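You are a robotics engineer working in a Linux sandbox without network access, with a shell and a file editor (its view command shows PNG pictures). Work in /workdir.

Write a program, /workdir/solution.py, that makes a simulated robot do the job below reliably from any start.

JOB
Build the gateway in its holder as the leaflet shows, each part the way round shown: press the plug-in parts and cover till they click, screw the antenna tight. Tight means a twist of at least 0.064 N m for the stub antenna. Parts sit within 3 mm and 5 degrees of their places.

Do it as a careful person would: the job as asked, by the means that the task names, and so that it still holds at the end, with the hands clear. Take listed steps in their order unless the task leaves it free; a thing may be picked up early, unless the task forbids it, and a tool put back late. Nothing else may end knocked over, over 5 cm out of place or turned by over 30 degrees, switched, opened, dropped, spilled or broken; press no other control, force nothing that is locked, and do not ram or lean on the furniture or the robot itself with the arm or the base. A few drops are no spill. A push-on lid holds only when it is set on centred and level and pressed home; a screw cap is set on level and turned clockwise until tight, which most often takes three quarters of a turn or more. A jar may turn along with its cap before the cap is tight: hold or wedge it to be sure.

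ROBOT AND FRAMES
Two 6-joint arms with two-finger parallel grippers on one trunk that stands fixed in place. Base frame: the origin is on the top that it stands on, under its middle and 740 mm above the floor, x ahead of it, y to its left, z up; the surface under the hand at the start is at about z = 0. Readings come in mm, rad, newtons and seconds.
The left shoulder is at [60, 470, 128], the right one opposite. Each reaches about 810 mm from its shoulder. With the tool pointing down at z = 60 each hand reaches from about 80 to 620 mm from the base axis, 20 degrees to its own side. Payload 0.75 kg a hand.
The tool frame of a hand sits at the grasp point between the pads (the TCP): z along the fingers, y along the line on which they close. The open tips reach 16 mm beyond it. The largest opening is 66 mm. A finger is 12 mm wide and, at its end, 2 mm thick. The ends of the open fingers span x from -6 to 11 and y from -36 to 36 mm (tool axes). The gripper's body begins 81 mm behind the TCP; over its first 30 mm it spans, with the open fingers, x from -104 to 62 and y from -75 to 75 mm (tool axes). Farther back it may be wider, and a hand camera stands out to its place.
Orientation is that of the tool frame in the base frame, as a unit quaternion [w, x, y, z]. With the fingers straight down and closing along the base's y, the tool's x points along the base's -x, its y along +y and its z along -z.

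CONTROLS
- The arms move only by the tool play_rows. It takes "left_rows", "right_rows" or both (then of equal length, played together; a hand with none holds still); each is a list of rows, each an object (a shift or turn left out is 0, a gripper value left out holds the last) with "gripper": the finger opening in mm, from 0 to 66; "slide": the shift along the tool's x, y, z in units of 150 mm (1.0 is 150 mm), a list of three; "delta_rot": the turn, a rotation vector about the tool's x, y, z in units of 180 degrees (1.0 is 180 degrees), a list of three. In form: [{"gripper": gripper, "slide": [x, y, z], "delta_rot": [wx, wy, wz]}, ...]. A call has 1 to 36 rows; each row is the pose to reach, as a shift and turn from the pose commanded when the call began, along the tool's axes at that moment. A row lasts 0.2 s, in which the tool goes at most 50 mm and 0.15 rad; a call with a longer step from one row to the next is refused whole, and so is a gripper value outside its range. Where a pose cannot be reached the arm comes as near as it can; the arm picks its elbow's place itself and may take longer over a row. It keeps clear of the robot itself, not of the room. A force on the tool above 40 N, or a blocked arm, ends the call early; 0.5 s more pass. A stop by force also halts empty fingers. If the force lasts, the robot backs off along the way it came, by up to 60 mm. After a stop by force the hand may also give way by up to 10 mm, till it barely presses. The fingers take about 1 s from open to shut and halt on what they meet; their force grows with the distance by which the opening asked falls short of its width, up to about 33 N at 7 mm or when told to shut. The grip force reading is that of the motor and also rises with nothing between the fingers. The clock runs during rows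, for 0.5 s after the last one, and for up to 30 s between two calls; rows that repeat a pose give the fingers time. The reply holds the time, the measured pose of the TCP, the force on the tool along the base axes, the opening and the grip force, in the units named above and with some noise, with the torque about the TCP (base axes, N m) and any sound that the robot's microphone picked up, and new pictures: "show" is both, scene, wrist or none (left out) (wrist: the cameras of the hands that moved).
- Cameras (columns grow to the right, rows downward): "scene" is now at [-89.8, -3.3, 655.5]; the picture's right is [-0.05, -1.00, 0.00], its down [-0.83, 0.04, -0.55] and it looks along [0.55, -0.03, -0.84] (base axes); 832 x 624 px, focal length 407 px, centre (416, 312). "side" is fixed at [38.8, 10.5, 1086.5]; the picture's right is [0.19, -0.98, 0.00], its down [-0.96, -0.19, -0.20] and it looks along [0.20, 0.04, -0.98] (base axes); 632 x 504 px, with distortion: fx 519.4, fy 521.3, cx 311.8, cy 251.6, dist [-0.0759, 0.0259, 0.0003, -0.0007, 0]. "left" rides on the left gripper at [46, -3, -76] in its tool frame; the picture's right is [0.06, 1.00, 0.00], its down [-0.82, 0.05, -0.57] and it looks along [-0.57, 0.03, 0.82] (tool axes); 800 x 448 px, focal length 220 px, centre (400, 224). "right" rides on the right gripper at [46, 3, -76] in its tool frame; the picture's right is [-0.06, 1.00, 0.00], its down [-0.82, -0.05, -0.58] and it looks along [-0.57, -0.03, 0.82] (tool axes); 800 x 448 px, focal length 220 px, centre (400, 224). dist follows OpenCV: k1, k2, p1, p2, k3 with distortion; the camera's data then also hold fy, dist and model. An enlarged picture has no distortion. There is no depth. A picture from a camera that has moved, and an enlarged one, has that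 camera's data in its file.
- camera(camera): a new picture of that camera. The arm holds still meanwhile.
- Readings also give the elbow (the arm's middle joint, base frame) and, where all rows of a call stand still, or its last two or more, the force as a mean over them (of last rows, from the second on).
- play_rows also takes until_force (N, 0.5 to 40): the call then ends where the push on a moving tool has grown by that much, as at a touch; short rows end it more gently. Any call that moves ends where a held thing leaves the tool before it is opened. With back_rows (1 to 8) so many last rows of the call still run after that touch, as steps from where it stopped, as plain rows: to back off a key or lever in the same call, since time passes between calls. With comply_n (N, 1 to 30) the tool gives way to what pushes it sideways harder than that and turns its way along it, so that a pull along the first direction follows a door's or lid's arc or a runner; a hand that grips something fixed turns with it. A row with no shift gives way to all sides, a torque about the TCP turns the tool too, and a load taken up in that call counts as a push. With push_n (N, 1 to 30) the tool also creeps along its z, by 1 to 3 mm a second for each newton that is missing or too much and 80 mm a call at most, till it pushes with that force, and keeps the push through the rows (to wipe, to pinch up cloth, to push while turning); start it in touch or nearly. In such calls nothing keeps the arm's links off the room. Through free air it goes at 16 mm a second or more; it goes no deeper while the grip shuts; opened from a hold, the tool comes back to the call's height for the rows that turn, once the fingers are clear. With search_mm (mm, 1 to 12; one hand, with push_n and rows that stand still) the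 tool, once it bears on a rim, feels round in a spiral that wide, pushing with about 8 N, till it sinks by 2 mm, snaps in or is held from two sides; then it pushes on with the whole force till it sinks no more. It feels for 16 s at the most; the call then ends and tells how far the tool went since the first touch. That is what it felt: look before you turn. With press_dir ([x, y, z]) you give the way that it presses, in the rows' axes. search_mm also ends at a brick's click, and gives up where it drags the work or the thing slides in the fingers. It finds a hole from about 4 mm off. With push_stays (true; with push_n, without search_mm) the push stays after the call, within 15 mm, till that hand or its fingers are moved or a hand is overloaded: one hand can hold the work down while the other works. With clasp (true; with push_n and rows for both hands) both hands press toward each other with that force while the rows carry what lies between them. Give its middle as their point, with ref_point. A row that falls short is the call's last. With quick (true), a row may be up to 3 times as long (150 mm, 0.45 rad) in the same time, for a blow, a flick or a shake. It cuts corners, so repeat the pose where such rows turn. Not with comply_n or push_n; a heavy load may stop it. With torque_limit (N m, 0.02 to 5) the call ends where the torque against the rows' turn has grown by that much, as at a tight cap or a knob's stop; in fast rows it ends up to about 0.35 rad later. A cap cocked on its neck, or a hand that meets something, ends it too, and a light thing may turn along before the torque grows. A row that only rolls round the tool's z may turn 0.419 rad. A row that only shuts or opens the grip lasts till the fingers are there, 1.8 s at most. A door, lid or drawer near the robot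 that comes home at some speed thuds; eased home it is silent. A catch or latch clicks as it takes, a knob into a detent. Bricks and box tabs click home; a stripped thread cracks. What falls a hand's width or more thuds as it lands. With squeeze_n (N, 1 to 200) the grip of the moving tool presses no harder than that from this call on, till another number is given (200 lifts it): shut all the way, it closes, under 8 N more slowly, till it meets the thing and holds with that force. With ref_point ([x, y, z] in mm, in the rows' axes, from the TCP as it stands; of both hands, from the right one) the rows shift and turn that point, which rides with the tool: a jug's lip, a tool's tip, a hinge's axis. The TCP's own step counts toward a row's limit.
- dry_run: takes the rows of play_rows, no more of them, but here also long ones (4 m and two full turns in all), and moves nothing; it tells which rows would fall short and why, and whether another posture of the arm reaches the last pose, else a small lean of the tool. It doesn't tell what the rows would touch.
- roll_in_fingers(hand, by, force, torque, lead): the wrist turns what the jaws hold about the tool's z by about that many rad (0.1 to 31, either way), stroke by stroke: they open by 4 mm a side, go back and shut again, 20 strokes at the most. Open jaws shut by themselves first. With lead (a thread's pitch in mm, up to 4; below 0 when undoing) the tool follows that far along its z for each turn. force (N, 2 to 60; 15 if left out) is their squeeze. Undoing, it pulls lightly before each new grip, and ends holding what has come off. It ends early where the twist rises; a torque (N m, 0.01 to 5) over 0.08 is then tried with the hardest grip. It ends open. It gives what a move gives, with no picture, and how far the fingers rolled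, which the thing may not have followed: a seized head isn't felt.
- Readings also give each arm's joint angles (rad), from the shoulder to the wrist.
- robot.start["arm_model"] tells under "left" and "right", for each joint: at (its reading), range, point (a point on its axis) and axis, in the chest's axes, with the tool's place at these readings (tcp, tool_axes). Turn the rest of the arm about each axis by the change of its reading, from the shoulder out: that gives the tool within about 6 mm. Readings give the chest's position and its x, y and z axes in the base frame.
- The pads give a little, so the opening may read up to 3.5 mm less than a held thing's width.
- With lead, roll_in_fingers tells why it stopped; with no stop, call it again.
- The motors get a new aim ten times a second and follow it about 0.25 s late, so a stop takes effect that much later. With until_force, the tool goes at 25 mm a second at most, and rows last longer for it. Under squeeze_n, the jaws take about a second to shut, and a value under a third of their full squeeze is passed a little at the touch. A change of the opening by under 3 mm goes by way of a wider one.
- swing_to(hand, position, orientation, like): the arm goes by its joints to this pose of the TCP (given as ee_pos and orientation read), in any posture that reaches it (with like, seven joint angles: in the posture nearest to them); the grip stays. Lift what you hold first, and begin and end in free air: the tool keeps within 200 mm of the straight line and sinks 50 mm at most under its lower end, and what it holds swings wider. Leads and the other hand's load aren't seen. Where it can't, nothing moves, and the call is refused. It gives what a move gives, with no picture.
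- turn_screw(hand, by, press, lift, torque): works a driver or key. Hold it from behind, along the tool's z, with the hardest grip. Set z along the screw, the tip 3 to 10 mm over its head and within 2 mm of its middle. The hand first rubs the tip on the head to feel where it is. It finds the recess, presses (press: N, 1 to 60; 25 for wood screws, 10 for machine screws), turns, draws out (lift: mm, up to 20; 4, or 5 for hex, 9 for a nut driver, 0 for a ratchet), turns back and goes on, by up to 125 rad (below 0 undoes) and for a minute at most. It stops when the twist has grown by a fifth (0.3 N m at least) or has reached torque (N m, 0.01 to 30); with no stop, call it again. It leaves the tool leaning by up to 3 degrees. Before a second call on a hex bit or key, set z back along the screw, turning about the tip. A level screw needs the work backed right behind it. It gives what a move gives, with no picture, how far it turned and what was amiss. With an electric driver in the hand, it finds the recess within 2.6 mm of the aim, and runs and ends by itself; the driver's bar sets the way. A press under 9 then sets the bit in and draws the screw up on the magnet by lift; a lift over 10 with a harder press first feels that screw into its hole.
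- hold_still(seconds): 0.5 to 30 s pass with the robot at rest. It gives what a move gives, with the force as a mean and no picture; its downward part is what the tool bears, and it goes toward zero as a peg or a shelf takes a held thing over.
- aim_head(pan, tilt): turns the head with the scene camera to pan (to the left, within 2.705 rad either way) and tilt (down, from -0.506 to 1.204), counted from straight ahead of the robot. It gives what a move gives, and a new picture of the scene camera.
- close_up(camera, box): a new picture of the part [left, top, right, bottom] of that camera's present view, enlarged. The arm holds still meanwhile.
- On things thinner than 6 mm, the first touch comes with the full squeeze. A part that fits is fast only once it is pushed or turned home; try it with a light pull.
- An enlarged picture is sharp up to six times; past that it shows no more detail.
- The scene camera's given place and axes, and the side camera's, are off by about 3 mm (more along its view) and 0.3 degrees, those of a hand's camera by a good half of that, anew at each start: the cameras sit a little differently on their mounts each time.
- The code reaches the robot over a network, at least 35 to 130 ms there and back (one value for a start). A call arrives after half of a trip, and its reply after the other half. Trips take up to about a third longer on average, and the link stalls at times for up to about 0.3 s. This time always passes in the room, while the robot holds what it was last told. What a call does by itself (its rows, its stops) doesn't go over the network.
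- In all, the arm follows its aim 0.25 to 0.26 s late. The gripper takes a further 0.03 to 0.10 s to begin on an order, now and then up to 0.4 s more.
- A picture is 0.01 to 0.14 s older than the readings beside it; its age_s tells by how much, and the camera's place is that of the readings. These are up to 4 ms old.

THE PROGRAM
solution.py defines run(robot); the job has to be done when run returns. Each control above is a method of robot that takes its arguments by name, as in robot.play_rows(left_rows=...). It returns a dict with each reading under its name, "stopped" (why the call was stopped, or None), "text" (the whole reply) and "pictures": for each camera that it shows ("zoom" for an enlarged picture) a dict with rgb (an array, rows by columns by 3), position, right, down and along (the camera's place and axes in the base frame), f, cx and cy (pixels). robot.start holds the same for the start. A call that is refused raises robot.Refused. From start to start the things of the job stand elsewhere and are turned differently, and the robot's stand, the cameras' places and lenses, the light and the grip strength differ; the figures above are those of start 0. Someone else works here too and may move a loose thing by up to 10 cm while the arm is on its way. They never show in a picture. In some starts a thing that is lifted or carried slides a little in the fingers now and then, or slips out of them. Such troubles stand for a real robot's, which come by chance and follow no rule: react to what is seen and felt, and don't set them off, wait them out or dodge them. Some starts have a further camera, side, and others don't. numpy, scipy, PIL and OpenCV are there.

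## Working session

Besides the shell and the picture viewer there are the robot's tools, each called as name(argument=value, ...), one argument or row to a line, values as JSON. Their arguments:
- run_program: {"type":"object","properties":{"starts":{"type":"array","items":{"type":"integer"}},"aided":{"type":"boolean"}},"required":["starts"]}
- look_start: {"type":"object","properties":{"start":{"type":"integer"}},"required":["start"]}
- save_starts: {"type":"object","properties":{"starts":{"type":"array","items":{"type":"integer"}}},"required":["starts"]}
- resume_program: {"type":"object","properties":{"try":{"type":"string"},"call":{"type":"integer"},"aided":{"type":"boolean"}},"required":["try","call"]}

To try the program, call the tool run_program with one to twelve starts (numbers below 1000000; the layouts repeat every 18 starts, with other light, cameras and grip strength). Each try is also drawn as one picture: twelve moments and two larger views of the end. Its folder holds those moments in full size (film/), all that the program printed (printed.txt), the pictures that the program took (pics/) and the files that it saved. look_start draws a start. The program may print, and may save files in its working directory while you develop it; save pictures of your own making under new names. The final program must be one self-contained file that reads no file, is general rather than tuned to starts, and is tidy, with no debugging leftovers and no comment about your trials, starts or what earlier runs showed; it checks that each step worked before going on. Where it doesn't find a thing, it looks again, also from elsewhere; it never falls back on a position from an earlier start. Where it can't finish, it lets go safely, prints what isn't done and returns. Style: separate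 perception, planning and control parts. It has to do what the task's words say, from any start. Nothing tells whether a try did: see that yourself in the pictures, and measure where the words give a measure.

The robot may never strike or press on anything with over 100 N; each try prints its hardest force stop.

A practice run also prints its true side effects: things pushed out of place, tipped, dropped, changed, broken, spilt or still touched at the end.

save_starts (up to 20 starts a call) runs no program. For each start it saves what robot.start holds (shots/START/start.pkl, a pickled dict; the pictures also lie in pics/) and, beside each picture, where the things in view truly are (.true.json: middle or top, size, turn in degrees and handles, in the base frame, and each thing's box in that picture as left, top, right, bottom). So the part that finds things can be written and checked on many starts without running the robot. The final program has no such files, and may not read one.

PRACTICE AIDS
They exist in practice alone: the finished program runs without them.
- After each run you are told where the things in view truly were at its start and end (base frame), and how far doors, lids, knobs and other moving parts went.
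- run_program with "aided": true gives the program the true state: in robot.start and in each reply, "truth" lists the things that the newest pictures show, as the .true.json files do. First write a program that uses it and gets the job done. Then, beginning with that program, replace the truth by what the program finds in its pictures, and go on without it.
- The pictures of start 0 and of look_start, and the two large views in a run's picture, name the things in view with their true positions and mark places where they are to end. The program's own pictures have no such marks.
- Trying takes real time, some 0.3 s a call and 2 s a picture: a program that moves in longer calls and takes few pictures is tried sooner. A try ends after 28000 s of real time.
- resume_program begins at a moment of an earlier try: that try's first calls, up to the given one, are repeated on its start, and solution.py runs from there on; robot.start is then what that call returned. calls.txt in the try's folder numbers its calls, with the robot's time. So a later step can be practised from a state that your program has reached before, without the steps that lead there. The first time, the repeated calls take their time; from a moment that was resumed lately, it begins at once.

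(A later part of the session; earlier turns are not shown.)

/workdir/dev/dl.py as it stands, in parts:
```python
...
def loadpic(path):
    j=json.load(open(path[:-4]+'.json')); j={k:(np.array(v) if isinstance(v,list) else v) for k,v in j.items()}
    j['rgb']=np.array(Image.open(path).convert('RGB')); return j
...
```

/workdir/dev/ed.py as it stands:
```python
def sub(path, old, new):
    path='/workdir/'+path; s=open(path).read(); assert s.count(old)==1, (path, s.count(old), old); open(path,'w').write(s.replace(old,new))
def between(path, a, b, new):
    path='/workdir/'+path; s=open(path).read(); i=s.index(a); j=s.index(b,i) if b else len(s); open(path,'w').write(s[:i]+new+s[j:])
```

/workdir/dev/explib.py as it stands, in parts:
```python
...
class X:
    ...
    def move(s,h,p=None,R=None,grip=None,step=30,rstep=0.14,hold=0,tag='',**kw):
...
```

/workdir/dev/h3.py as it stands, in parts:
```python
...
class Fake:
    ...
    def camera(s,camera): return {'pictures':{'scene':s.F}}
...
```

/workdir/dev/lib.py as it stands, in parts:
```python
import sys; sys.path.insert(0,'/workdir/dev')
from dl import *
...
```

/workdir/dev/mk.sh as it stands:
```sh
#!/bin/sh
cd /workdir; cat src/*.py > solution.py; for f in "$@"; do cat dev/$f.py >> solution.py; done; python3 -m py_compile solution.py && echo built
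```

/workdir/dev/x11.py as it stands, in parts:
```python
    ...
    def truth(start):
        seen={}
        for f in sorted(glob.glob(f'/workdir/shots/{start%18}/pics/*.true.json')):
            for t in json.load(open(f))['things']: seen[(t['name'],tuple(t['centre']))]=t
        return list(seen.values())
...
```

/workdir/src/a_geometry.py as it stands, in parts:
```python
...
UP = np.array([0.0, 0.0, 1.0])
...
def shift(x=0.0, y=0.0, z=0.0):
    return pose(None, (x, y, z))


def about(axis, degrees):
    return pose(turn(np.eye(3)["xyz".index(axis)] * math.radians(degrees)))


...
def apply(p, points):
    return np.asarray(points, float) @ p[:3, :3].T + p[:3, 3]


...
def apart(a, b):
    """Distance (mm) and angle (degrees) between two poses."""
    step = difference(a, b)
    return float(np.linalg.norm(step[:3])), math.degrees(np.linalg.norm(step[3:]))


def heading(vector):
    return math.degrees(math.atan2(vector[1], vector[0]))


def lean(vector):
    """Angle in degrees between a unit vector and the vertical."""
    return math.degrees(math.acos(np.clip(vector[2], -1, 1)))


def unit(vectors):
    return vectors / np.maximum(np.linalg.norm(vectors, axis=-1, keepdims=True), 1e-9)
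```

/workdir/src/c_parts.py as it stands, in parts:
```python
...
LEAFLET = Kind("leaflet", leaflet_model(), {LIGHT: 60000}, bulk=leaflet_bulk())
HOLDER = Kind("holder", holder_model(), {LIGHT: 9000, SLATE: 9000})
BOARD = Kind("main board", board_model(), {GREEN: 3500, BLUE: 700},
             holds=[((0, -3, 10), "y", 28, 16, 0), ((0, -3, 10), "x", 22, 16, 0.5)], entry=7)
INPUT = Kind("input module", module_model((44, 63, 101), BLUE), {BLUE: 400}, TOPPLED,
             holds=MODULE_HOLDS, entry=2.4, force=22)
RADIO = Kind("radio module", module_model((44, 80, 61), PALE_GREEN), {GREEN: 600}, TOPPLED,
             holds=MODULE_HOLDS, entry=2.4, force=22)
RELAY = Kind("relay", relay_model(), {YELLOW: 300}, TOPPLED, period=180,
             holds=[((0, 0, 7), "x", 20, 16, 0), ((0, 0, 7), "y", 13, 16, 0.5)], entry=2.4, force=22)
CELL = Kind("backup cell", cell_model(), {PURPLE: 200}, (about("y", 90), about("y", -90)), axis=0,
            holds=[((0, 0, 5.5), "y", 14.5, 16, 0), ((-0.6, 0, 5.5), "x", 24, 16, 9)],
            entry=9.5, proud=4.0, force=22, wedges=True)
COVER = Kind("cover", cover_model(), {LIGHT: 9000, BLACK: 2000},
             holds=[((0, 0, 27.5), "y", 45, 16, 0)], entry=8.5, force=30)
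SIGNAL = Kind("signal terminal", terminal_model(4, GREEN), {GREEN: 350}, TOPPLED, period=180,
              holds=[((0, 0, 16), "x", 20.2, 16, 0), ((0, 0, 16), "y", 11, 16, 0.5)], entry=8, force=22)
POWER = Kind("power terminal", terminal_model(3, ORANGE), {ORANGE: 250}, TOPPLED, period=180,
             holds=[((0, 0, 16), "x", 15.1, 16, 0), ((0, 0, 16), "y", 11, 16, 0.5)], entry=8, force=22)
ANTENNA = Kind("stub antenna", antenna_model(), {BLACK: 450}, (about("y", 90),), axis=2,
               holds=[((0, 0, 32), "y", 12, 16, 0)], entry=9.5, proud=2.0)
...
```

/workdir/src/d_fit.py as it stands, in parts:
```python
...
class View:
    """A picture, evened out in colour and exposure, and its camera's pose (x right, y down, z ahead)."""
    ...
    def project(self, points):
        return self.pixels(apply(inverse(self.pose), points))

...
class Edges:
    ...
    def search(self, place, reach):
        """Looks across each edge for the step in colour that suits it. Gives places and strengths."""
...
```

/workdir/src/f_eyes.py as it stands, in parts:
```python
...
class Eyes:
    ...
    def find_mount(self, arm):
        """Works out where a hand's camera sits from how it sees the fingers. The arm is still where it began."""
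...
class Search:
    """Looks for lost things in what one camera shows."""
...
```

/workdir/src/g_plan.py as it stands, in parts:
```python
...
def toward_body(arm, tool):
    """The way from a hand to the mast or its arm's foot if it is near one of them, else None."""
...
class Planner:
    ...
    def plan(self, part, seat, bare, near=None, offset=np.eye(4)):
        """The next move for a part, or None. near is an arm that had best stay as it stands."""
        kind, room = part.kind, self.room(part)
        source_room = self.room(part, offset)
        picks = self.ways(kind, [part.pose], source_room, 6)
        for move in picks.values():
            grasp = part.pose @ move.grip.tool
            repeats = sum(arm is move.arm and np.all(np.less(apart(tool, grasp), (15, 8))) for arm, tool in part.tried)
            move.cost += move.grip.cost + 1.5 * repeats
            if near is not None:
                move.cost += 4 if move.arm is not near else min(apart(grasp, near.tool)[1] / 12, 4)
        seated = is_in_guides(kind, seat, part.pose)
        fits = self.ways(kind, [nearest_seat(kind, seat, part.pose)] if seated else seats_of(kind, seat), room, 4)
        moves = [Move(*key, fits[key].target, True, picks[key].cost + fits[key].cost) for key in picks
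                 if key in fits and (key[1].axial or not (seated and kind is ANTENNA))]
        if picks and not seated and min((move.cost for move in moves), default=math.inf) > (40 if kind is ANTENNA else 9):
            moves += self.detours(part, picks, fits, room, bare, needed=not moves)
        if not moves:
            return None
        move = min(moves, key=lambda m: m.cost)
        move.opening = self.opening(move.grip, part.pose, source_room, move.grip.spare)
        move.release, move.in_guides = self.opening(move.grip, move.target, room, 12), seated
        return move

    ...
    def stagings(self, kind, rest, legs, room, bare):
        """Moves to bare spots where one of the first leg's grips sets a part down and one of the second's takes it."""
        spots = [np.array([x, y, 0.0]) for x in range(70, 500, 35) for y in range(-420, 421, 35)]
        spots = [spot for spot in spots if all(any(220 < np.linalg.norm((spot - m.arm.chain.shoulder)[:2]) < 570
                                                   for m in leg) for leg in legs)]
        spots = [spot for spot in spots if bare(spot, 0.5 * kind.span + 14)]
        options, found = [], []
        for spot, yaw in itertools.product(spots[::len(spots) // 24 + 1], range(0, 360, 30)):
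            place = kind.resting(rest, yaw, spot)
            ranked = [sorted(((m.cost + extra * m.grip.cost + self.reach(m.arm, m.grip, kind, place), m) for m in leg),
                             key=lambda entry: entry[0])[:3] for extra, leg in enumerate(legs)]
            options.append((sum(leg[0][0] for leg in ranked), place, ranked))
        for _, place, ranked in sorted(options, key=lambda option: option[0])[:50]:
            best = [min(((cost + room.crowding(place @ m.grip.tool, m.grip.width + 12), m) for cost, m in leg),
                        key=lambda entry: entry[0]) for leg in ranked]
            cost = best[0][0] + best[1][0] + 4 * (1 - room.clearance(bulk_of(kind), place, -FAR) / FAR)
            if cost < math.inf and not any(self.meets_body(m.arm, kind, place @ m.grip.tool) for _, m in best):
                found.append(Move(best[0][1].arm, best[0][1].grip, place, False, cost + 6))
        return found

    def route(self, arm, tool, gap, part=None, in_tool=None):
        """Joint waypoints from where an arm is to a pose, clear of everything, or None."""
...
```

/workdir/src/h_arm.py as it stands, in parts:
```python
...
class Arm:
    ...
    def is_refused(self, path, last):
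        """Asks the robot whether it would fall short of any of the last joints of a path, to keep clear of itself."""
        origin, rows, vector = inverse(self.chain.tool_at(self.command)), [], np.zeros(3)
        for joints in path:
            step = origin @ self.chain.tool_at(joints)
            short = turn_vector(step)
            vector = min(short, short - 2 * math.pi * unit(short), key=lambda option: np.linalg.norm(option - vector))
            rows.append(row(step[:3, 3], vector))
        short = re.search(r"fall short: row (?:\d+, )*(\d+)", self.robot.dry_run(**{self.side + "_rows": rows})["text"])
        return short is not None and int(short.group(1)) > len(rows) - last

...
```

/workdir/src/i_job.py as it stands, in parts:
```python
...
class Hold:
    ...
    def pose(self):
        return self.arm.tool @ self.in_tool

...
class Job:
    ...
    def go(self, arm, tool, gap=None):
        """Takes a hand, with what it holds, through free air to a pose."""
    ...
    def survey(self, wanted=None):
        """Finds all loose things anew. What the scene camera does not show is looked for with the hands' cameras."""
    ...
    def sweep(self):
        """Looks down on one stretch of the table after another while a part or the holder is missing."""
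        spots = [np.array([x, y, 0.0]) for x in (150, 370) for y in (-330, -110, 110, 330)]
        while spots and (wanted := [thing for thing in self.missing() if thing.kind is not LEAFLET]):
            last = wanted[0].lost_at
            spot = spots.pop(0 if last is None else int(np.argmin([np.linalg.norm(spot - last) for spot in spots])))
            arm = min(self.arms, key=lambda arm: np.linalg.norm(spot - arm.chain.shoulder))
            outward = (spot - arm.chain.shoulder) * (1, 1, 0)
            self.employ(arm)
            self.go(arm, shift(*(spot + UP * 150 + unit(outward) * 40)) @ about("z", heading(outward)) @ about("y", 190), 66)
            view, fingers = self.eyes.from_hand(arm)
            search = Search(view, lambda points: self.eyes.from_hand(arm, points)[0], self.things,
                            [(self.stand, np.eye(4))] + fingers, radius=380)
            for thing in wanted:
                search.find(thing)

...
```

```bash
cd /workdir; grep -rh -A1 "fall short" runs/*/printed.txt | cut -c1-420 | sed -E 's/[0-9]+/N/g' | sort | uniq -c | sort -rn | head -12; ls dev; cat dev/x11.py; cat > dev/h4.py <<'EOF'
from lib import *
for s in list(range(18))+list(range(1008,1048)):
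    V=View(loadpic(f'/workdir/shots/{s}/pics/000_scene.png'))
    tr=[t for t in truth(s) if t['name'] not in('gateway leaflet',)]
    u=V.project(np.array([t['centre'] for t in tr])); m=np.minimum(u,V.size-u).min()
    L=[t for t in truth(s) if t['name']=='gateway leaflet'][0]
    top=V.project(np.array(L['centre'])+(38,0,130))
    print(s,int(m),int(top[1]),end=' | ')
EOF
cd dev; python3 h4.py
```

```text
     56 --
     42 N.N   text: every row is in reach
     22 N.N   text: right hand would fall short: row N (row N: the arm would meet the robot's body; short by N.N mm and N.N rad; another posture of the arm reaches the last pose)
     15 N.N   text: right hand would fall short: row N, N, N, N, N (row N: the arm would meet the other arm; short by N.N mm and N.N rad; no clear posture reaches the last pose from here)
     14 N.N   text: left hand would fall short: row N, N (row N: the arm would meet the robot's body; short by N.N mm and N.N rad; another posture of the arm reaches the last pose)
      6 N.N   text: right hand would fall short: row N, N (row N: the arm would meet the other arm; short by N.N mm and N.N rad; no clear posture reaches the last pose from here; it does with the tool turned by [N.N, N.N, N.N] rad about the base axes)
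      6 N N N [ N.   -N.N  N.N   N.    N.N -N.N] right hand would fall short: row N, N (row N: the arm would meet the robot's body; short by N.N mm and N.N rad; no clear posture reaches the last pose from here)
      6 N -N N [ N.   -N.N  N.N  N.    N.N -N.N] right hand would fall short: row N (row N: the arm would meet the robot's body; short by N.N mm and N.N rad; no clear posture reaches the last pose from here)
      4 N.N   text: right hand would fall short: row N, N, N, N, N (row N: the arm would meet the robot's body; short by N.N mm and N.N rad; another posture of the arm reaches the last pose)
      4 N -N N [ N.    N.N  N.N  N.    N.N -N.N] right hand would fall short: row N (row N: the arm would meet the robot's body; short by N.N mm and N.N rad; no clear posture reaches the last pose from here)
      4  N.N   text: right hand would fall short: row N, N, N (row N: the arm would meet the robot's body; short by N.N mm and N.N rad; no clear posture reaches the last pose from here; it does with the tool turned by [-N.N, -N.N, N.N] rad about the base axes)
      4  N.N   text: right hand would fall short: row N (row N: the arm would meet the robot's body; short by N.N mm and N.N rad; another posture of the arm reaches the last pose)
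a1.py
a2.py
a3.py
b1.py
b2.py
board.pkl
board2.pkl
board3.pkl
dl.py
e1.py
e2.py
e3.py
e4.py
e5.py
e6.py
ed.py
explib.py
f1.py
f2.py
f3.py
f4.py
f5.py
f6.py
f7.py
f8.py
g1.py
g2.py
g3.py
g4.py
g5.py
h1.py
h2.py
h3.py
holder.pkl
id.pkl
k1.py
k2.py
k3.py
lib.py
mk.sh
p1.py
plot.py
pm.py
probe.py
r.py
res.sh
rp.py
s.sh
s1.py
sheet.py
t1.py
t10.py
t11.py
t12.py
t13.py
t2.py
t3.py
t4.py
t5.py
t6.py
t7.py
t8.py
t9.py
x1.py
x10.py
x11.py
x2.py
x3.py
x4.py
x5.py
x6.py
x7.py
x8.py
x9.py


def run(robot):
    import pickle, time, glob, json
    KINDS={'gateway leaflet':LEAFLET,'gateway housing':HOLDER,'main board':BOARD,'gateway cover':COVER,'radio module':RADIO,'input module':INPUT,'relay':RELAY,'backup cell':CELL,'signal terminal':SIGNAL,'power terminal':POWER,'stub antenna':ANTENNA}
    def truth(start):
        seen={}
        for f in sorted(glob.glob(f'/workdir/shots/{start%18}/pics/*.true.json')):
            for t in json.load(open(f))['things']: seen[(t['name'],tuple(t['centre']))]=t
        return list(seen.values())
    j = Job(robot); j.park(j.arms[1]); j.park(j.arms[0])
    n=[0]; old=Arm.is_refused
    def cnt(s,*a): n[0]+=1; return old(s,*a)
    Arm.is_refused=cnt
    for s in range(18):
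        tr=truth(s); used=[]
        for th in j.things:
            t=[t for t in tr if KINDS.get(t['name']) is th.kind and t not in used][0]; used.append(t); k=th.kind; th.fitted=False
            c=np.array(t['centre'],float); c[2]=t['foot_top_z'][0] if k is not HOLDER else 0
            th.pose=k.resting(about('x',90) if t['tilt']>60 else np.eye(4),t['yaw'],c) if k is not LEAFLET else shift(*c[:2],0)@about('z',t['yaw'])
        mat=[t for t in tr if t['name']=='kitting mat'][0]
        def bare(spot,r):
            l=apply(inverse(shift(*mat['centre'])@about('z',mat['yaw'])),spot)
            m=Model(); m.prism(circle(0,0,2*r),0,10,None)
            return np.abs(l[:2]).max()>110+r and j.planner.room().clearance(Bulk(m,8),shift(*spot),-30)>0
        o=[]; t0=time.time()
        for p in j.parts:
            for i in range(4):
                n[0]=0
                m=j.planner.plan(p,j.holder.pose@p.seat,bare)
                if m is None: o.append(p.kind.name[:5]+' NONE(%d) %s'%(n[0],p.middle.round())); break
                k=n[0]; r=j.planner.route(m.arm,look_pose(p.kind,p.pose@m.grip.tool),m.grip.width+30)
                if k or r is None or m.cost>6: o.append('%s %s%.0f/%.0f%s c%.0f (%d)%s'%(p.kind.name[:4] if p.kind.small else p.kind.name[-5:],m.arm.side[0],m.grip.width,lean(-m.grip.tool[:3,2]),'' if m.final else ' STAGE',m.cost,k,' NOROUTE' if r is None else ''))
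                p.pose=m.target
                if m.final: break
            p.pose=j.holder.pose@p.seat; p.fitted=True
        print(s,'%.0fs'%(time.time()-t0),' | '.join(o),flush=True)
0 191 89 | 1 170 -16 | 2 202 110 | 3 194 169 | 4 218 54 | 5 206 23 | 6 175 12 | 7 159 -67 | 8 181 148 | 9 225 101 | 10 227 124 | 11 187 13 | 12 196 13 | 13 198 155 | 14 190 55 | 15 218 50 | 16 215 63 | 17 226 96 | 1008 185 33 | 1009 204 74 | 1010 233 89 | 1011 155 -37 | 1012 192 -17 | 1013 216 54 | 1014 199 47 | 1015 175 72 | 1016 214 80 | 1017 217 101 | 1018 197 69 | 1019 209 37 | 1020 181 -30 | 1021 203 21 | 1022 200 182 | 1023 226 45 | 1024 156 -41 | 1025 187 21 | 1026 207 98 | 1027 175 113 | 1028 188 41 | 1029 209 153 | 1030 216 0 | 1031 199 99 | 1032 194 24 | 1033 203 79 | 1034 223 107 | 1035 232 88 | 1036 155 21 | 1037 198 74 | 1038 200 20 | 1039 226 69 | 1040 172 40 | 1041 202 -19 | 1042 220 61 | 1043 170 169 | 1044 214 125 | 1045 173 -26 | 1046 198 178 | 1047 168 -21 | 
```

```bash
cd /workdir; python3 - <<'EOF'
import sys; sys.path.insert(0,'/workdir/dev')
from ed import *
sub('src/h_arm.py','''        """Asks the robot whether it would fall short of any of the last joints of a path, to keep clear of itself."""''',
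'''        """Asks the robot whether it would fall short of any of the last joints of a path, to keep clear of its body.

        The other arm does not count, since it is parked before this one moves.
        """''')
sub('src/h_arm.py','''        short = re.search(r"fall short: row (?:\\d+, )*(\\d+)", self.robot.dry_run(**{self.side + "_rows": rows})["text"])
        return short is not None and int(short.group(1)) > len(rows) - last''',
'''        answer = self.robot.dry_run(**{self.side + "_rows": rows})["text"]
        failing = re.search(r"fall short: row (?:\\d+, )*(\\d+)", answer)
        return failing is not None and int(failing.group(1)) > len(rows) - last and "other arm" not in answer''')
sub('src/g_plan.py','''            if near is not None:
                move.cost += 4 if move.arm is not near else min(apart(grasp, near.tool)[1] / 12, 4)
''','''            if move.arm is near:
                move.cost += min(apart(grasp, near.tool)[1] / 12, 4)
            elif near is not None:
                move.cost += 4 if toward_body(move.arm, grasp) is None else 20
''')
sub('src/g_plan.py','''            options.append((sum(leg[0][0] for leg in ranked), place, ranked))
        for _, place, ranked in sorted(options, key=lambda option: option[0])[:50]:''',
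'''            cramped = 2.0 * (np.linalg.norm(spot) < 180)
            options.append((sum(leg[0][0] for leg in ranked) + cramped, cramped, place, ranked))
        for _, cramped, place, ranked in sorted(options, key=lambda option: option[0])[:50]:''')
sub('src/g_plan.py','''place, False, cost + 6))''','''place, False, cost + cramped + 6))''')
sub('src/i_job.py','''            self.go(arm, shift(*(spot + UP * 150 + unit(outward) * 40)) @ about("z", heading(outward)) @ about("y", 190), 66)
''','''            looks = [shift(*spot) @ about("z", heading(outward)) @ shift(ahead, 0, 150) @ about("y", 190)
                     for ahead in (40, -20, -80)]
            look = next((tool for tool in looks if self.planner.route(arm, tool, 66) is not None), None)
            if look is None:
                continue
            self.go(arm, look, 66)
''')
EOF
cat > dev/x12.py <<'EOF'


def run(robot):
    import glob, json, time
    KINDS={'gateway leaflet':LEAFLET,'gateway housing':HOLDER,'main board':BOARD,'gateway cover':COVER,'radio module':RADIO,'input module':INPUT,'relay':RELAY,'backup cell':CELL,'signal terminal':SIGNAL,'power terminal':POWER,'stub antenna':ANTENNA}
    j = Job(robot); log=[]; old=Search.part
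    def part(s,kind,spot,leeway):
        v,g=old(s,kind,spot,leeway); log.append((kind,g)); return v,g
    Search.part=part
    for arm in j.arms: j.eyes.find_mount(arm)
    sweep=Job.sweep; Job.sweep=lambda s: None
    j.survey(); tr=robot.camera(camera='scene')['truth']; o=[]
    for th in j.things:
        if th.pose is None: o.append(th.kind.name+' MISSING'); continue
        m=apply(th.pose,th.kind.middle) if th.kind is not LEAFLET else th.pose[:3,3]
        T=[t for t in tr if KINDS.get(t['name']) is th.kind]
        if not T: o.append(th.kind.name+' not in truth'); continue
        t=min(T,key=lambda t:np.linalg.norm(m-t['centre'])); d=np.linalg.norm((m-t['centre'])[:2]); k=th.kind
        dy=(heading(th.pose[:3,0])-t["yaw"]+k.period/2)%k.period-k.period/2
        if d>(12 if k is not LEAFLET else 25) or (k is not ANTENNA and abs(dy)>5) or abs(lean(th.pose[:3,2])-t['tilt'])>10: o.append('%s %s yaw %.0f tilt %.0f/%d'%(k.name,(m-t['centre']).round(),dy,lean(th.pose[:3,2]),t['tilt']))
    print(' | '.join('%s %.2f %.2f'%(k.name[:4],g.edges,g.fill) for k,g in log)); print('f',j.eyes.lenses['scene'].focal,o)
EOF
dev/mk.sh x12
```

```text
built
```

run_program(
  starts=[1017,1018,1022,1032,1034,1035,1039,1043,1014,1024,1037,1041],
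  aided=true,
)

```text
start 1017: the program ran to its end; ended at 20 s after 19 calls; force stops 0; side effects: none; picture: runs/045_start1017/film.png
truly, at the start (base frame, mm): main board middle [132.0, 147.0, 16.0], turned -70.0 degrees; radio module middle [460.0, -155.0, 11.0], turned 15.0 degrees; input module middle [512.0, -268.0, 7.0], turned 39.0 degrees; relay middle [390.0, -225.0, 15.0], turned -150.0 degrees; relay middle [431.0, 179.0, 8.0], turned 75.0 degrees; backup cell middle [475.0, 26.0, 7.0], turned 94.0 degrees; gateway cover middle [408.0, 305.0, 19.0], turned -92.0 degrees; signal terminal middle [321.0, -263.0, 19.0], turned -92.0 degrees; power terminal middle [439.0, -12.0, 13.0], turned -49.0 degrees; stub antenna middle [404.0, -314.0, 35.0], turned -93.0 degrees; gateway housing middle [329.0, 50.0, 16.0], turned -90.0 degrees; kitting mat middle [334.0, -235.0, 8.0], turned -93.0 degrees; gateway leaflet middle [664.0, -3.0, 133.0], turned -99.0 degrees
truly, at the end (base frame, mm): main board middle [132.0, 147.0, 16.0], turned -70.0 degrees; radio module middle [460.0, -155.0, 11.0], turned 15.0 degrees; input module middle [512.0, -268.0, 7.0], turned 39.0 degrees; relay middle [390.0, -225.0, 15.0], turned -150.0 degrees; relay middle [431.0, 179.0, 8.0], turned 75.0 degrees; backup cell middle [475.0, 26.0, 7.0], turned 94.0 degrees; gateway cover middle [408.0, 305.0, 19.0], turned -92.0 degrees; signal terminal middle [321.0, -263.0, 19.0], turned -92.0 degrees; power terminal middle [439.0, -12.0, 13.0], turned -49.0 degrees; stub antenna middle [404.0, -314.0, 35.0], turned -93.0 degrees; kitting mat middle [334.0, -235.0, 8.0], turned -93.0 degrees
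hold 0.85 0.54 | main 0.85 0.42 | cove 0.87 0.52 | stub 0.96 0.62 | inpu 0.88 0.47 | radi 0.82 0.54 | rela 0.92 0.53 | rela 0.95 0.65 | back 0.97 0.76 | sign 0.97 0.67 | powe 0.98 0.46
f 365.5 ['leaflet not in truth', 'holder not in truth']

start 1018: the program ran to its end; ended at 20 s after 19 calls; force stops 0; side effects: none; picture: runs/045_start1018/film.png
truly, at the start (base frame, mm): main board middle [194.0, 277.0, 16.0], turned -161.0 degrees; radio module middle [609.0, -303.0, 7.0], turned 33.0 degrees; input module middle [356.0, -283.0, 13.0], turned -101.0 degrees; relay middle [226.0, -373.0, 8.0], turned 59.0 degrees; relay middle [424.0, 16.0, 8.0], turned 0.0 degrees; backup cell middle [509.0, -44.0, 7.0], turned 22.0 degrees; gateway cover middle [412.0, 298.0, 19.0], turned 70.0 degrees; signal terminal middle [162.0, -4.0, 13.0], turned 44.0 degrees; power terminal middle [325.0, -70.0, 8.0], turned 105.0 degrees; stub antenna middle [415.0, -295.0, 35.0], turned -90.0 degrees; kitting mat middle [340.0, -220.0, 8.0], turned -90.0 degrees; gateway housing middle [329.0, 50.0, 16.0], turned -90.0 degrees; gateway leaflet middle [663.0, 34.0, 133.0], turned -91.0 degrees
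truly, at the end (base frame, mm): main board middle [194.0, 277.0, 16.0], turned -161.0 degrees; radio module middle [609.0, -303.0, 7.0], turned 33.0 degrees; input module middle [356.0, -283.0, 13.0], turned -101.0 degrees; relay middle [226.0, -373.0, 8.0], turned 59.0 degrees; relay middle [424.0, 16.0, 8.0], turned 0.0 degrees; backup cell middle [509.0, -44.0, 7.0], turned 22.0 degrees; gateway cover middle [412.0, 298.0, 19.0], turned 70.0 degrees; signal terminal middle [162.0, -4.0, 13.0], turned 44.0 degrees; power terminal middle [325.0, -70.0, 8.0], turned 105.0 degrees; stub antenna middle [415.0, -295.0, 35.0], turned -90.0 degrees; kitting mat middle [340.0, -220.0, 8.0], turned -90.0 degrees
hold 0.86 0.55 | main 0.87 0.57 | cove 0.79 0.45 | stub 0.97 0.58 | inpu 0.81 0.50 | radi 0.87 0.55 | rela 0.91 0.63 | rela 0.85 0.54 | back 0.90 0.77 | sign 0.89 0.57 | powe 0.89 0.62
f 352.4 ['leaflet not in truth', 'holder not in truth', 'power terminal [-2.  0. -0.] yaw -51 tilt 90/90']

start 1022: the program ran to its end; ended at 23 s after 22 calls; force stops 0; side effects: none; picture: runs/045_start1022/film.png
truly, at the start (base frame, mm): main board middle [298.0, 173.0, 16.0], turned -179.0 degrees; radio module middle [471.0, -78.0, 7.0], turned -29.0 degrees; input module middle [163.0, -252.0, 10.0], turned 129.0 degrees; relay middle [454.0, -475.0, 8.0], turned -170.0 degrees; relay middle [621.0, -320.0, 8.0], turned -51.0 degrees; backup cell middle [503.0, 77.0, 7.0], turned 100.0 degrees; gateway cover middle [384.0, 330.0, 19.0], turned 8.0 degrees; signal terminal middle [319.0, -382.0, 19.0], turned -117.0 degrees; power terminal middle [154.0, -79.0, 13.0], turned 42.0 degrees; stub antenna middle [353.0, -408.0, 35.0], turned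 -94.0 degrees; kitting mat middle [284.0, -327.0, 8.0], turned -94.0 degrees; gateway housing middle [329.0, -50.0, 16.0], turned -90.0 degrees; gateway leaflet middle [665.0, 14.0, 133.0], turned -87.0 degrees
truly, at the end (base frame, mm): main board middle [298.0, 173.0, 16.0], turned -179.0 degrees; radio module middle [471.0, -78.0, 7.0], turned -29.0 degrees; input module middle [163.0, -252.0, 10.0], turned 129.0 degrees; relay middle [454.0, -475.0, 8.0], turned -170.0 degrees; relay middle [621.0, -320.0, 8.0], turned -51.0 degrees; backup cell middle [503.0, 77.0, 7.0], turned 100.0 degrees; gateway cover middle [384.0, 330.0, 19.0], turned 8.0 degrees; signal terminal middle [319.0, -382.0, 19.0], turned -117.0 degrees; power terminal middle [154.0, -79.0, 13.0], turned 42.0 degrees; stub antenna middle [353.0, -408.0, 35.0], turned -94.0 degrees; kitting mat middle [284.0, -327.0, 8.0], turned -94.0 degrees
hold 0.88 0.56 | main 0.88 0.60 | cove 0.84 0.48 | stub 0.96 0.60 | inpu 0.84 0.20 | radi 0.74 0.56 | radi 0.24 -0.20 | radi 0.74 0.56 | radi 0.17 -0.07 | rela 0.88 0.59 | rela 0.81 0.59 | back 0.97 0.76 | sign 0.96 0.74 | powe 0.93 0.47
f 312.7 ['leaflet not in truth', 'holder not in truth']

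start 1032: the program ran to its end; ended at 19 s after 19 calls; force stops 0; side effects: none; picture: runs/045_start1032/film.png
truly, at the start (base frame, mm): main board middle [178.0, 285.0, 16.0], turned 75.0 degrees; radio module middle [477.0, -143.0, 7.0], turned -97.0 degrees; input module middle [431.0, -377.0, 15.0], turned 146.0 degrees; relay middle [58.0, -340.0, 8.0], turned -16.0 degrees; relay middle [303.0, -166.0, 12.0], turned 79.0 degrees; backup cell middle [425.0, -165.0, 7.0], turned 155.0 degrees; gateway cover middle [336.0, 205.0, 19.0], turned -3.0 degrees; signal terminal middle [277.0, -216.0, 13.0], turned -122.0 degrees; power terminal middle [238.0, -156.0, 13.0], turned -68.0 degrees; stub antenna middle [426.0, -436.0, 35.0], turned -88.0 degrees; gateway housing middle [329.0, -50.0, 16.0], turned -90.0 degrees; kitting mat middle [348.0, -364.0, 8.0], turned -88.0 degrees; gateway leaflet middle [646.0, -59.0, 133.0], turned -101.0 degrees
truly, at the end (base frame, mm): main board middle [178.0, 285.0, 16.0], turned 75.0 degrees; radio module middle [477.0, -143.0, 7.0], turned -97.0 degrees; input module middle [431.0, -377.0, 15.0], turned 146.0 degrees; relay middle [58.0, -340.0, 8.0], turned -16.0 degrees; relay middle [303.0, -166.0, 12.0], turned 79.0 degrees; backup cell middle [425.0, -165.0, 7.0], turned 155.0 degrees; gateway cover middle [336.0, 205.0, 19.0], turned -3.0 degrees; signal terminal middle [277.0, -216.0, 13.0], turned -122.0 degrees; power terminal middle [238.0, -156.0, 13.0], turned -68.0 degrees; stub antenna middle [426.0, -436.0, 35.0], turned -88.0 degrees; kitting mat middle [348.0, -364.0, 8.0], turned -88.0 degrees
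hold 0.85 0.58 | main 0.86 0.59 | cove 0.84 0.48 | stub 0.98 0.61 | inpu 0.81 0.46 | radi 0.82 0.59 | rela 0.86 0.65 | rela 0.94 0.56 | back 0.89 0.68 | sign 0.95 0.71 | powe 0.94 0.44
f 311.4 ['leaflet not in truth', 'holder not in truth']

start 1034: the program ran to its end; ended at 22 s after 22 calls; force stops 0; side effects: none; picture: runs/045_start1034/film.png
truly, at the start (base frame, mm): main board middle [200.0, 236.0, 16.0], turned 104.0 degrees; radio module middle [580.0, -203.0, 7.0], turned 7.0 degrees; input module middle [447.0, -118.0, 11.0], turned -156.0 degrees; relay middle [258.0, -210.0, 14.0], turned -68.0 degrees; relay middle [124.0, -98.0, 8.0], turned 86.0 degrees; backup cell middle [616.0, -311.0, 7.0], turned -112.0 degrees; gateway cover middle [413.0, 297.0, 19.0], turned 74.0 degrees; signal terminal middle [516.0, -117.0, 13.0], turned -152.0 degrees; power terminal middle [327.0, -267.0, 19.0], turned -120.0 degrees; stub antenna middle [426.0, -307.0, 35.0], turned -82.0 degrees; gateway housing middle [329.0, 50.0, 16.0], turned -90.0 degrees; kitting mat middle [342.0, -242.0, 8.0], turned -82.0 degrees; gateway leaflet middle [655.0, 110.0, 133.0], turned -91.0 degrees
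truly, at the end (base frame, mm): main board middle [200.0, 236.0, 16.0], turned 104.0 degrees; radio module middle [580.0, -203.0, 7.0], turned 7.0 degrees; input module middle [447.0, -118.0, 11.0], turned -156.0 degrees; relay middle [258.0, -210.0, 14.0], turned -68.0 degrees; relay middle [124.0, -98.0, 8.0], turned 86.0 degrees; backup cell middle [616.0, -311.0, 7.0], turned -112.0 degrees; gateway cover middle [413.0, 297.0, 19.0], turned 74.0 degrees; signal terminal middle [516.0, -117.0, 13.0], turned -152.0 degrees; power terminal middle [327.0, -267.0, 19.0], turned -120.0 degrees; stub antenna middle [426.0, -307.0, 35.0], turned -82.0 degrees; kitting mat middle [342.0, -242.0, 8.0], turned -82.0 degrees
hold 0.86 0.53 | main 0.86 0.52 | cove 0.81 0.42 | stub 0.98 0.57 | inpu 0.78 0.46 | radi 0.72 0.49 | radi 0.09 -0.21 | radi 0.72 0.50 | radi 0.14 0.02 | rela 0.95 0.70 | rela 0.90 0.59 | back 0.97 0.72 | sign 0.97 0.62 | powe 0.95 0.73
f 327.2 ['leaflet not in truth', 'holder not in truth']

start 1035: the program ran to its end; ended at 22 s after 22 calls; force stops 0; side effects: none; picture: runs/045_start1035/film.png
truly, at the start (base frame, mm): main board middle [132.0, 147.0, 16.0], turned -71.0 degrees; radio module middle [460.0, -156.0, 11.0], turned 15.0 degrees; input module middle [512.0, -268.0, 7.0], turned 39.0 degrees; relay middle [390.0, -225.0, 15.0], turned -150.0 degrees; relay middle [431.0, 179.0, 8.0], turned 75.0 degrees; backup cell middle [475.0, 26.0, 7.0], turned 94.0 degrees; gateway cover middle [408.0, 305.0, 19.0], turned -92.0 degrees; signal terminal middle [321.0, -263.0, 19.0], turned -92.0 degrees; power terminal middle [439.0, -12.0, 13.0], turned -49.0 degrees; stub antenna middle [404.0, -315.0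, 35.0], turned -93.0 degrees; gateway housing middle [329.0, 50.0, 16.0], turned -90.0 degrees; kitting mat middle [334.0, -235.0, 8.0], turned -93.0 degrees; gateway leaflet middle [664.0, -4.0, 133.0], turned -99.0 degrees
truly, at the end (base frame, mm): main board middle [132.0, 147.0, 16.0], turned -71.0 degrees; radio module middle [460.0, -156.0, 11.0], turned 15.0 degrees; input module middle [512.0, -268.0, 7.0], turned 39.0 degrees; relay middle [390.0, -225.0, 15.0], turned -150.0 degrees; relay middle [431.0, 179.0, 8.0], turned 75.0 degrees; backup cell middle [475.0, 26.0, 7.0], turned 94.0 degrees; gateway cover middle [408.0, 305.0, 19.0], turned -92.0 degrees; signal terminal middle [321.0, -263.0, 19.0], turned -92.0 degrees; power terminal middle [439.0, -12.0, 13.0], turned -49.0 degrees; stub antenna middle [404.0, -315.0, 35.0], turned -93.0 degrees; kitting mat middle [334.0, -235.0, 8.0], turned -93.0 degrees
hold 0.86 0.54 | main 0.83 0.41 | cove 0.87 0.49 | stub 0.97 0.61 | inpu 0.87 0.45 | radi 0.77 0.55 | radi 0.18 -0.17 | radi 0.28 0.22 | radi 0.76 0.54 | rela 0.92 0.55 | rela 0.95 0.63 | back 0.97 0.74 | sign 0.98 0.70 | powe 0.97 0.44
f 329.2 ['leaflet not in truth', 'holder not in truth']

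start 1039: the program ran to its end; ended at 19 s after 19 calls; force stops 0; side effects: none; picture: runs/045_start1039/film.png
truly, at the start (base frame, mm): main board middle [237.0, 281.0, 16.0], turned 123.0 degrees; radio module middle [215.0, -274.0, 13.0], turned 51.0 degrees; input module middle [225.0, -501.0, 7.0], turned -124.0 degrees; relay middle [163.0, -211.0, 7.0], turned 106.0 degrees; relay middle [445.0, 45.0, 8.0], turned 154.0 degrees; backup cell middle [230.0, -368.0, 13.0], turned -96.0 degrees; gateway cover middle [408.0, 154.0, 19.0], turned -85.0 degrees; signal terminal middle [309.0, -316.0, 19.0], turned -14.0 degrees; power terminal middle [453.0, -124.0, 13.0], turned 174.0 degrees; stub antenna middle [335.0, -379.0, 35.0], turned -97.0 degrees; gateway housing middle [329.0, -50.0, 16.0], turned -90.0 degrees; kitting mat middle [271.0, -295.0, 8.0], turned -97.0 degrees; gateway leaflet middle [671.0, 19.0, 133.0], turned -84.0 degrees
truly, at the end (base frame, mm): main board middle [237.0, 281.0, 16.0], turned 123.0 degrees; radio module middle [215.0, -274.0, 13.0], turned 51.0 degrees; input module middle [225.0, -501.0, 7.0], turned -124.0 degrees; relay middle [163.0, -211.0, 7.0], turned 106.0 degrees; relay middle [445.0, 45.0, 8.0], turned 154.0 degrees; backup cell middle [230.0, -368.0, 13.0], turned -96.0 degrees; gateway cover middle [408.0, 154.0, 19.0], turned -85.0 degrees; signal terminal middle [309.0, -316.0, 19.0], turned -14.0 degrees; power terminal middle [453.0, -124.0, 13.0], turned 174.0 degrees; stub antenna middle [335.0, -379.0, 35.0], turned -97.0 degrees; kitting mat middle [271.0, -295.0, 8.0], turned -97.0 degrees
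hold 0.88 0.55 | main 0.81 0.57 | cove 0.88 0.53 | stub 0.98 0.56 | inpu 0.88 0.46 | radi 0.85 0.64 | rela 0.85 0.64 | rela 0.88 0.50 | back 0.94 0.82 | sign 0.92 0.65 | powe 0.92 0.65
f 313.4 ['leaflet not in truth', 'holder not in truth']

start 1043: the program ran to its end; ended at 19 s after 19 calls; force stops 0; side effects: none; picture: runs/045_start1043/film.png
truly, at the start (base frame, mm): main board middle [119.0, 158.0, 16.0], turned -81.0 degrees; radio module middle [344.0, -394.0, 13.0], turned 161.0 degrees; input module middle [494.0, -318.0, 7.0], turned 28.0 degrees; relay middle [67.0, -242.0, 8.0], turned -135.0 degrees; relay middle [109.0, -84.0, 8.0], turned 24.0 degrees; backup cell middle [415.0, -470.0, 7.0], turned 154.0 degrees; gateway cover middle [383.0, 267.0, 19.0], turned -75.0 degrees; signal terminal middle [409.0, -290.0, 19.0], turned 179.0 degrees; power terminal middle [458.0, -307.0, 6.0], turned 105.0 degrees; stub antenna middle [394.0, -390.0, 35.0], turned -98.0 degrees; gateway housing middle [329.0, -50.0, 16.0], turned -90.0 degrees; gateway leaflet middle [612.0, 25.0, 133.0], turned -100.0 degrees; kitting mat middle [330.0, -305.0, 8.0], turned -98.0 degrees
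truly, at the end (base frame, mm): main board middle [119.0, 158.0, 16.0], turned -81.0 degrees; radio module middle [344.0, -394.0, 13.0], turned 161.0 degrees; input module middle [494.0, -318.0, 7.0], turned 28.0 degrees; relay middle [67.0, -242.0, 8.0], turned -135.0 degrees; relay middle [109.0, -84.0, 8.0], turned 24.0 degrees; backup cell middle [415.0, -470.0, 7.0], turned 154.0 degrees; gateway cover middle [383.0, 267.0, 19.0], turned -75.0 degrees; signal terminal middle [409.0, -290.0, 19.0], turned 179.0 degrees; power terminal middle [458.0, -307.0, 6.0], turned 105.0 degrees; stub antenna middle [394.0, -390.0, 35.0], turned -98.0 degrees; kitting mat middle [330.0, -305.0, 8.0], turned -98.0 degrees
hold 0.87 0.56 | main 0.87 0.41 | cove 0.88 0.54 | stub 0.97 0.61 | inpu 0.81 0.45 | radi 0.82 0.59 | rela 0.95 0.61 | rela 0.94 0.57 | back 0.93 0.65 | sign 0.94 0.65 | powe 0.95 0.60
f 311.8 ['leaflet not in truth', 'holder not in truth']

start 1014: the program ran to its end; ended at 27 s after 25 calls; force stops 0; side effects: none; picture: runs/045_start1014/film.png
truly, at the start (base frame, mm): main board middle [178.0, 285.0, 16.0], turned 75.0 degrees; radio module middle [477.0, -143.0, 7.0], turned -97.0 degrees; input module middle [431.0, -377.0, 15.0], turned 146.0 degrees; relay middle [58.0, -340.0, 8.0], turned -16.0 degrees; relay middle [303.0, -166.0, 12.0], turned 79.0 degrees; backup cell middle [425.0, -165.0, 7.0], turned 155.0 degrees; gateway cover middle [336.0, 205.0, 19.0], turned -3.0 degrees; signal terminal middle [277.0, -216.0, 13.0], turned -122.0 degrees; power terminal middle [238.0, -156.0, 13.0], turned -68.0 degrees; stub antenna middle [426.0, -436.0, 35.0], turned -88.0 degrees; gateway housing middle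 [329.0, -50.0, 16.0], turned -90.0 degrees; kitting mat middle [348.0, -364.0, 8.0], turned -88.0 degrees; gateway leaflet middle [646.0, -59.0, 133.0], turned -101.0 degrees
truly, at the end (base frame, mm): main board middle [178.0, 285.0, 16.0], turned 75.0 degrees; radio module middle [477.0, -143.0, 7.0], turned -97.0 degrees; input module middle [431.0, -377.0, 15.0], turned 146.0 degrees; relay middle [58.0, -340.0, 8.0], turned -16.0 degrees; relay middle [303.0, -166.0, 12.0], turned 79.0 degrees; backup cell middle [425.0, -165.0, 7.0], turned 155.0 degrees; gateway cover middle [336.0, 205.0, 19.0], turned -3.0 degrees; signal terminal middle [277.0, -216.0, 13.0], turned -122.0 degrees; power terminal middle [238.0, -156.0, 13.0], turned -68.0 degrees; stub antenna middle [426.0, -436.0, 35.0], turned -88.0 degrees; kitting mat middle [348.0, -364.0, 8.0], turned -88.0 degrees
hold 0.88 0.55 | main 0.86 0.55 | cove 0.84 0.44 | stub 0.97 0.61 | inpu 0.76 0.42 | inpu 0.37 -0.03 | inpu 0.25 -0.07 | inpu 0.38 0.03 | radi 0.78 0.55 | radi 0.21 -0.05 | radi 0.35 0.24 | radi 0.82 0.56 | rela 0.92 0.57 | rela 0.92 0.41 | back 0.93 0.69 | sign 0.97 0.73 | powe 0.85 0.29
f 408.1 ['leaflet not in truth', 'holder not in truth']

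start 1024: the program ran to its end; ended at 20 s after 19 calls; force stops 0; side effects: none; picture: runs/045_start1024/film.png
truly, at the start (base frame, mm): main board middle [56.0, 297.0, 16.0], turned -130.0 degrees; radio module middle [167.0, -192.0, 13.0], turned 177.0 degrees; input module middle [336.0, -400.0, 10.0], turned 52.0 degrees; relay middle [391.0, 103.0, 8.0], turned 86.0 degrees; relay middle [16.0, -119.0, 8.0], turned -40.0 degrees; backup cell middle [443.0, -270.0, 7.0], turned -166.0 degrees; gateway cover middle [227.0, 279.0, 19.0], turned 108.0 degrees; signal terminal middle [376.0, 57.0, 13.0], turned 108.0 degrees; power terminal middle [411.0, -211.0, 13.0], turned 106.0 degrees; stub antenna middle [318.0, -343.0, 35.0], turned -93.0 degrees; gateway housing middle [229.0, 50.0, 16.0], turned -90.0 degrees; kitting mat middle [248.0, -263.0, 8.0], turned -93.0 degrees; gateway leaflet middle [553.0, 2.0, 133.0], turned -89.0 degrees
truly, at the end (base frame, mm): main board middle [56.0, 297.0, 16.0], turned -130.0 degrees; radio module middle [167.0, -192.0, 13.0], turned 177.0 degrees; input module middle [336.0, -400.0, 10.0], turned 52.0 degrees; relay middle [391.0, 103.0, 8.0], turned 86.0 degrees; relay middle [16.0, -119.0, 8.0], turned -40.0 degrees; backup cell middle [443.0, -270.0, 7.0], turned -166.0 degrees; gateway cover middle [227.0, 279.0, 19.0], turned 108.0 degrees; signal terminal middle [376.0, 57.0, 13.0], turned 108.0 degrees; power terminal middle [411.0, -211.0, 13.0], turned 106.0 degrees; stub antenna middle [318.0, -343.0, 35.0], turned -93.0 degrees; kitting mat middle [248.0, -263.0, 8.0], turned -93.0 degrees
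hold 0.82 0.59 | main 0.86 0.48 | cove 0.82 0.45 | stub 0.96 0.67 | inpu 0.83 0.48 | radi 0.87 0.63 | rela 0.90 0.62 | rela 0.89 0.69 | back 0.91 0.71 | sign 0.96 0.72 | powe 0.96 0.55
f 421.4 ['leaflet not in truth', 'holder not in truth', 'stub antenna [12. -7. -2.] yaw 97 tilt 0/0']

start 1037: the program ran to its end; ended at 19 s after 19 calls; force stops 0; side effects: none; picture: runs/045_start1037/film.png
truly, at the start (base frame, mm): main board middle [83.0, 231.0, 16.0], turned -139.0 degrees; radio module middle [27.0, -103.0, 7.0], turned 132.0 degrees; input module middle [338.0, -367.0, 7.0], turned -98.0 degrees; relay middle [494.0, -240.0, 8.0], turned -87.0 degrees; relay middle [271.0, -344.0, 8.0], turned -162.0 degrees; backup cell middle [427.0, 12.0, 7.0], turned 144.0 degrees; gateway cover middle [367.0, 408.0, 19.0], turned -123.0 degrees; signal terminal middle [429.0, -50.0, 13.0], turned 3.0 degrees; power terminal middle [230.0, -116.0, 19.0], turned 97.0 degrees; stub antenna middle [348.0, -228.0, 35.0], turned -92.0 degrees; gateway housing middle [279.0, 100.0, 16.0], turned -90.0 degrees; kitting mat middle [275.0, -151.0, 8.0], turned -92.0 degrees; gateway leaflet middle [605.0, 43.0, 133.0], turned -88.0 degrees
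truly, at the end (base frame, mm): main board middle [83.0, 231.0, 16.0], turned -139.0 degrees; radio module middle [27.0, -103.0, 7.0], turned 132.0 degrees; input module middle [338.0, -367.0, 7.0], turned -98.0 degrees; relay middle [494.0, -240.0, 8.0], turned -87.0 degrees; relay middle [271.0, -344.0, 8.0], turned -162.0 degrees; backup cell middle [427.0, 12.0, 7.0], turned 144.0 degrees; gateway cover middle [367.0, 408.0, 19.0], turned -123.0 degrees; signal terminal middle [429.0, -50.0, 13.0], turned 3.0 degrees; power terminal middle [230.0, -116.0, 19.0], turned 97.0 degrees; stub antenna middle [348.0, -228.0, 35.0], turned -92.0 degrees
hold 0.83 0.58 | main 0.86 0.42 | cove 0.87 0.47 | stub 0.97 0.61 | inpu 0.83 0.49 | radi 0.86 0.43 | rela 0.92 0.62 | rela 0.94 0.64 | back 0.90 0.68 | sign 0.93 0.72 | powe 0.96 0.69
f 340.7 ['leaflet not in truth', 'holder not in truth']

start 1041: the program ran to its end; ended at 19 s after 20 calls; force stops 0; side effects: none; picture: runs/045_start1041/film.png
truly, at the start (base frame, mm): main board middle [67.0, 207.0, 16.0], turned 175.0 degrees; radio module middle [253.0, -423.0, 11.0], turned -45.0 degrees; input module middle [364.0, 6.0, 7.0], turned 80.0 degrees; relay middle [98.0, -85.0, 8.0], turned 35.0 degrees; relay middle [32.0, -258.0, 8.0], turned 130.0 degrees; backup cell middle [73.0, -15.0, 7.0], turned 104.0 degrees; gateway cover middle [274.0, 307.0, 19.0], turned -180.0 degrees; signal terminal middle [323.0, -133.0, 13.0], turned 114.0 degrees; power terminal middle [169.0, -175.0, 6.0], turned 175.0 degrees; stub antenna middle [306.0, -368.0, 35.0], turned -83.0 degrees; gateway leaflet middle [533.0, -97.0, 133.0], turned -100.0 degrees; gateway housing middle [229.0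, 0.0, 16.0], turned -90.0 degrees; kitting mat middle [223.0, -302.0, 8.0], turned -83.0 degrees
truly, at the end (base frame, mm): main board middle [67.0, 207.0, 16.0], turned 175.0 degrees; radio module middle [253.0, -423.0, 11.0], turned -45.0 degrees; input module middle [364.0, 6.0, 7.0], turned 80.0 degrees; relay middle [98.0, -85.0, 8.0], turned 35.0 degrees; relay middle [32.0, -258.0, 8.0], turned 130.0 degrees; backup cell middle [73.0, -15.0, 7.0], turned 104.0 degrees; gateway cover middle [274.0, 307.0, 19.0], turned -180.0 degrees; signal terminal middle [323.0, -133.0, 13.0], turned 114.0 degrees; power terminal middle [169.0, -175.0, 6.0], turned 175.0 degrees; stub antenna middle [306.0, -368.0, 35.0], turned -83.0 degrees; kitting mat middle [223.0, -302.0, 8.0], turned -83.0 degrees
hold 0.79 0.60 | main 0.88 0.39 | cove 0.82 0.44 | stub 0.42 0.37 | stub 0.96 0.62 | inpu 0.83 0.47 | radi 0.80 0.53 | rela 0.85 0.68 | rela 0.92 0.50 | back 0.94 0.78 | sign 0.97 0.68 | powe 0.90 0.66
f 400.3 ['leaflet not in truth', 'holder not in truth']
```

```bash
cd /workdir; dev/mk.sh probe; cat dev/s.sh
```

```text
built
#!/bin/sh
# short log
for d in "$@"; do echo "== $d"; grep -aE "Setback|CHECK .* False|REJECT|NOT ALLOWED|LOST|Traceback|Error|gateway is|Not fitted|STAGE|MISSING| bear |centre|text: [^h]|thud|crack" /workdir/runs/$d/printed.txt | grep -av "in reach\|would fall" | cut -c1-${W:-150}; grep -a twist /workdir/runs/$d/printed.txt | awk '{printf "%s ", $3} END {print ""}'; done
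```

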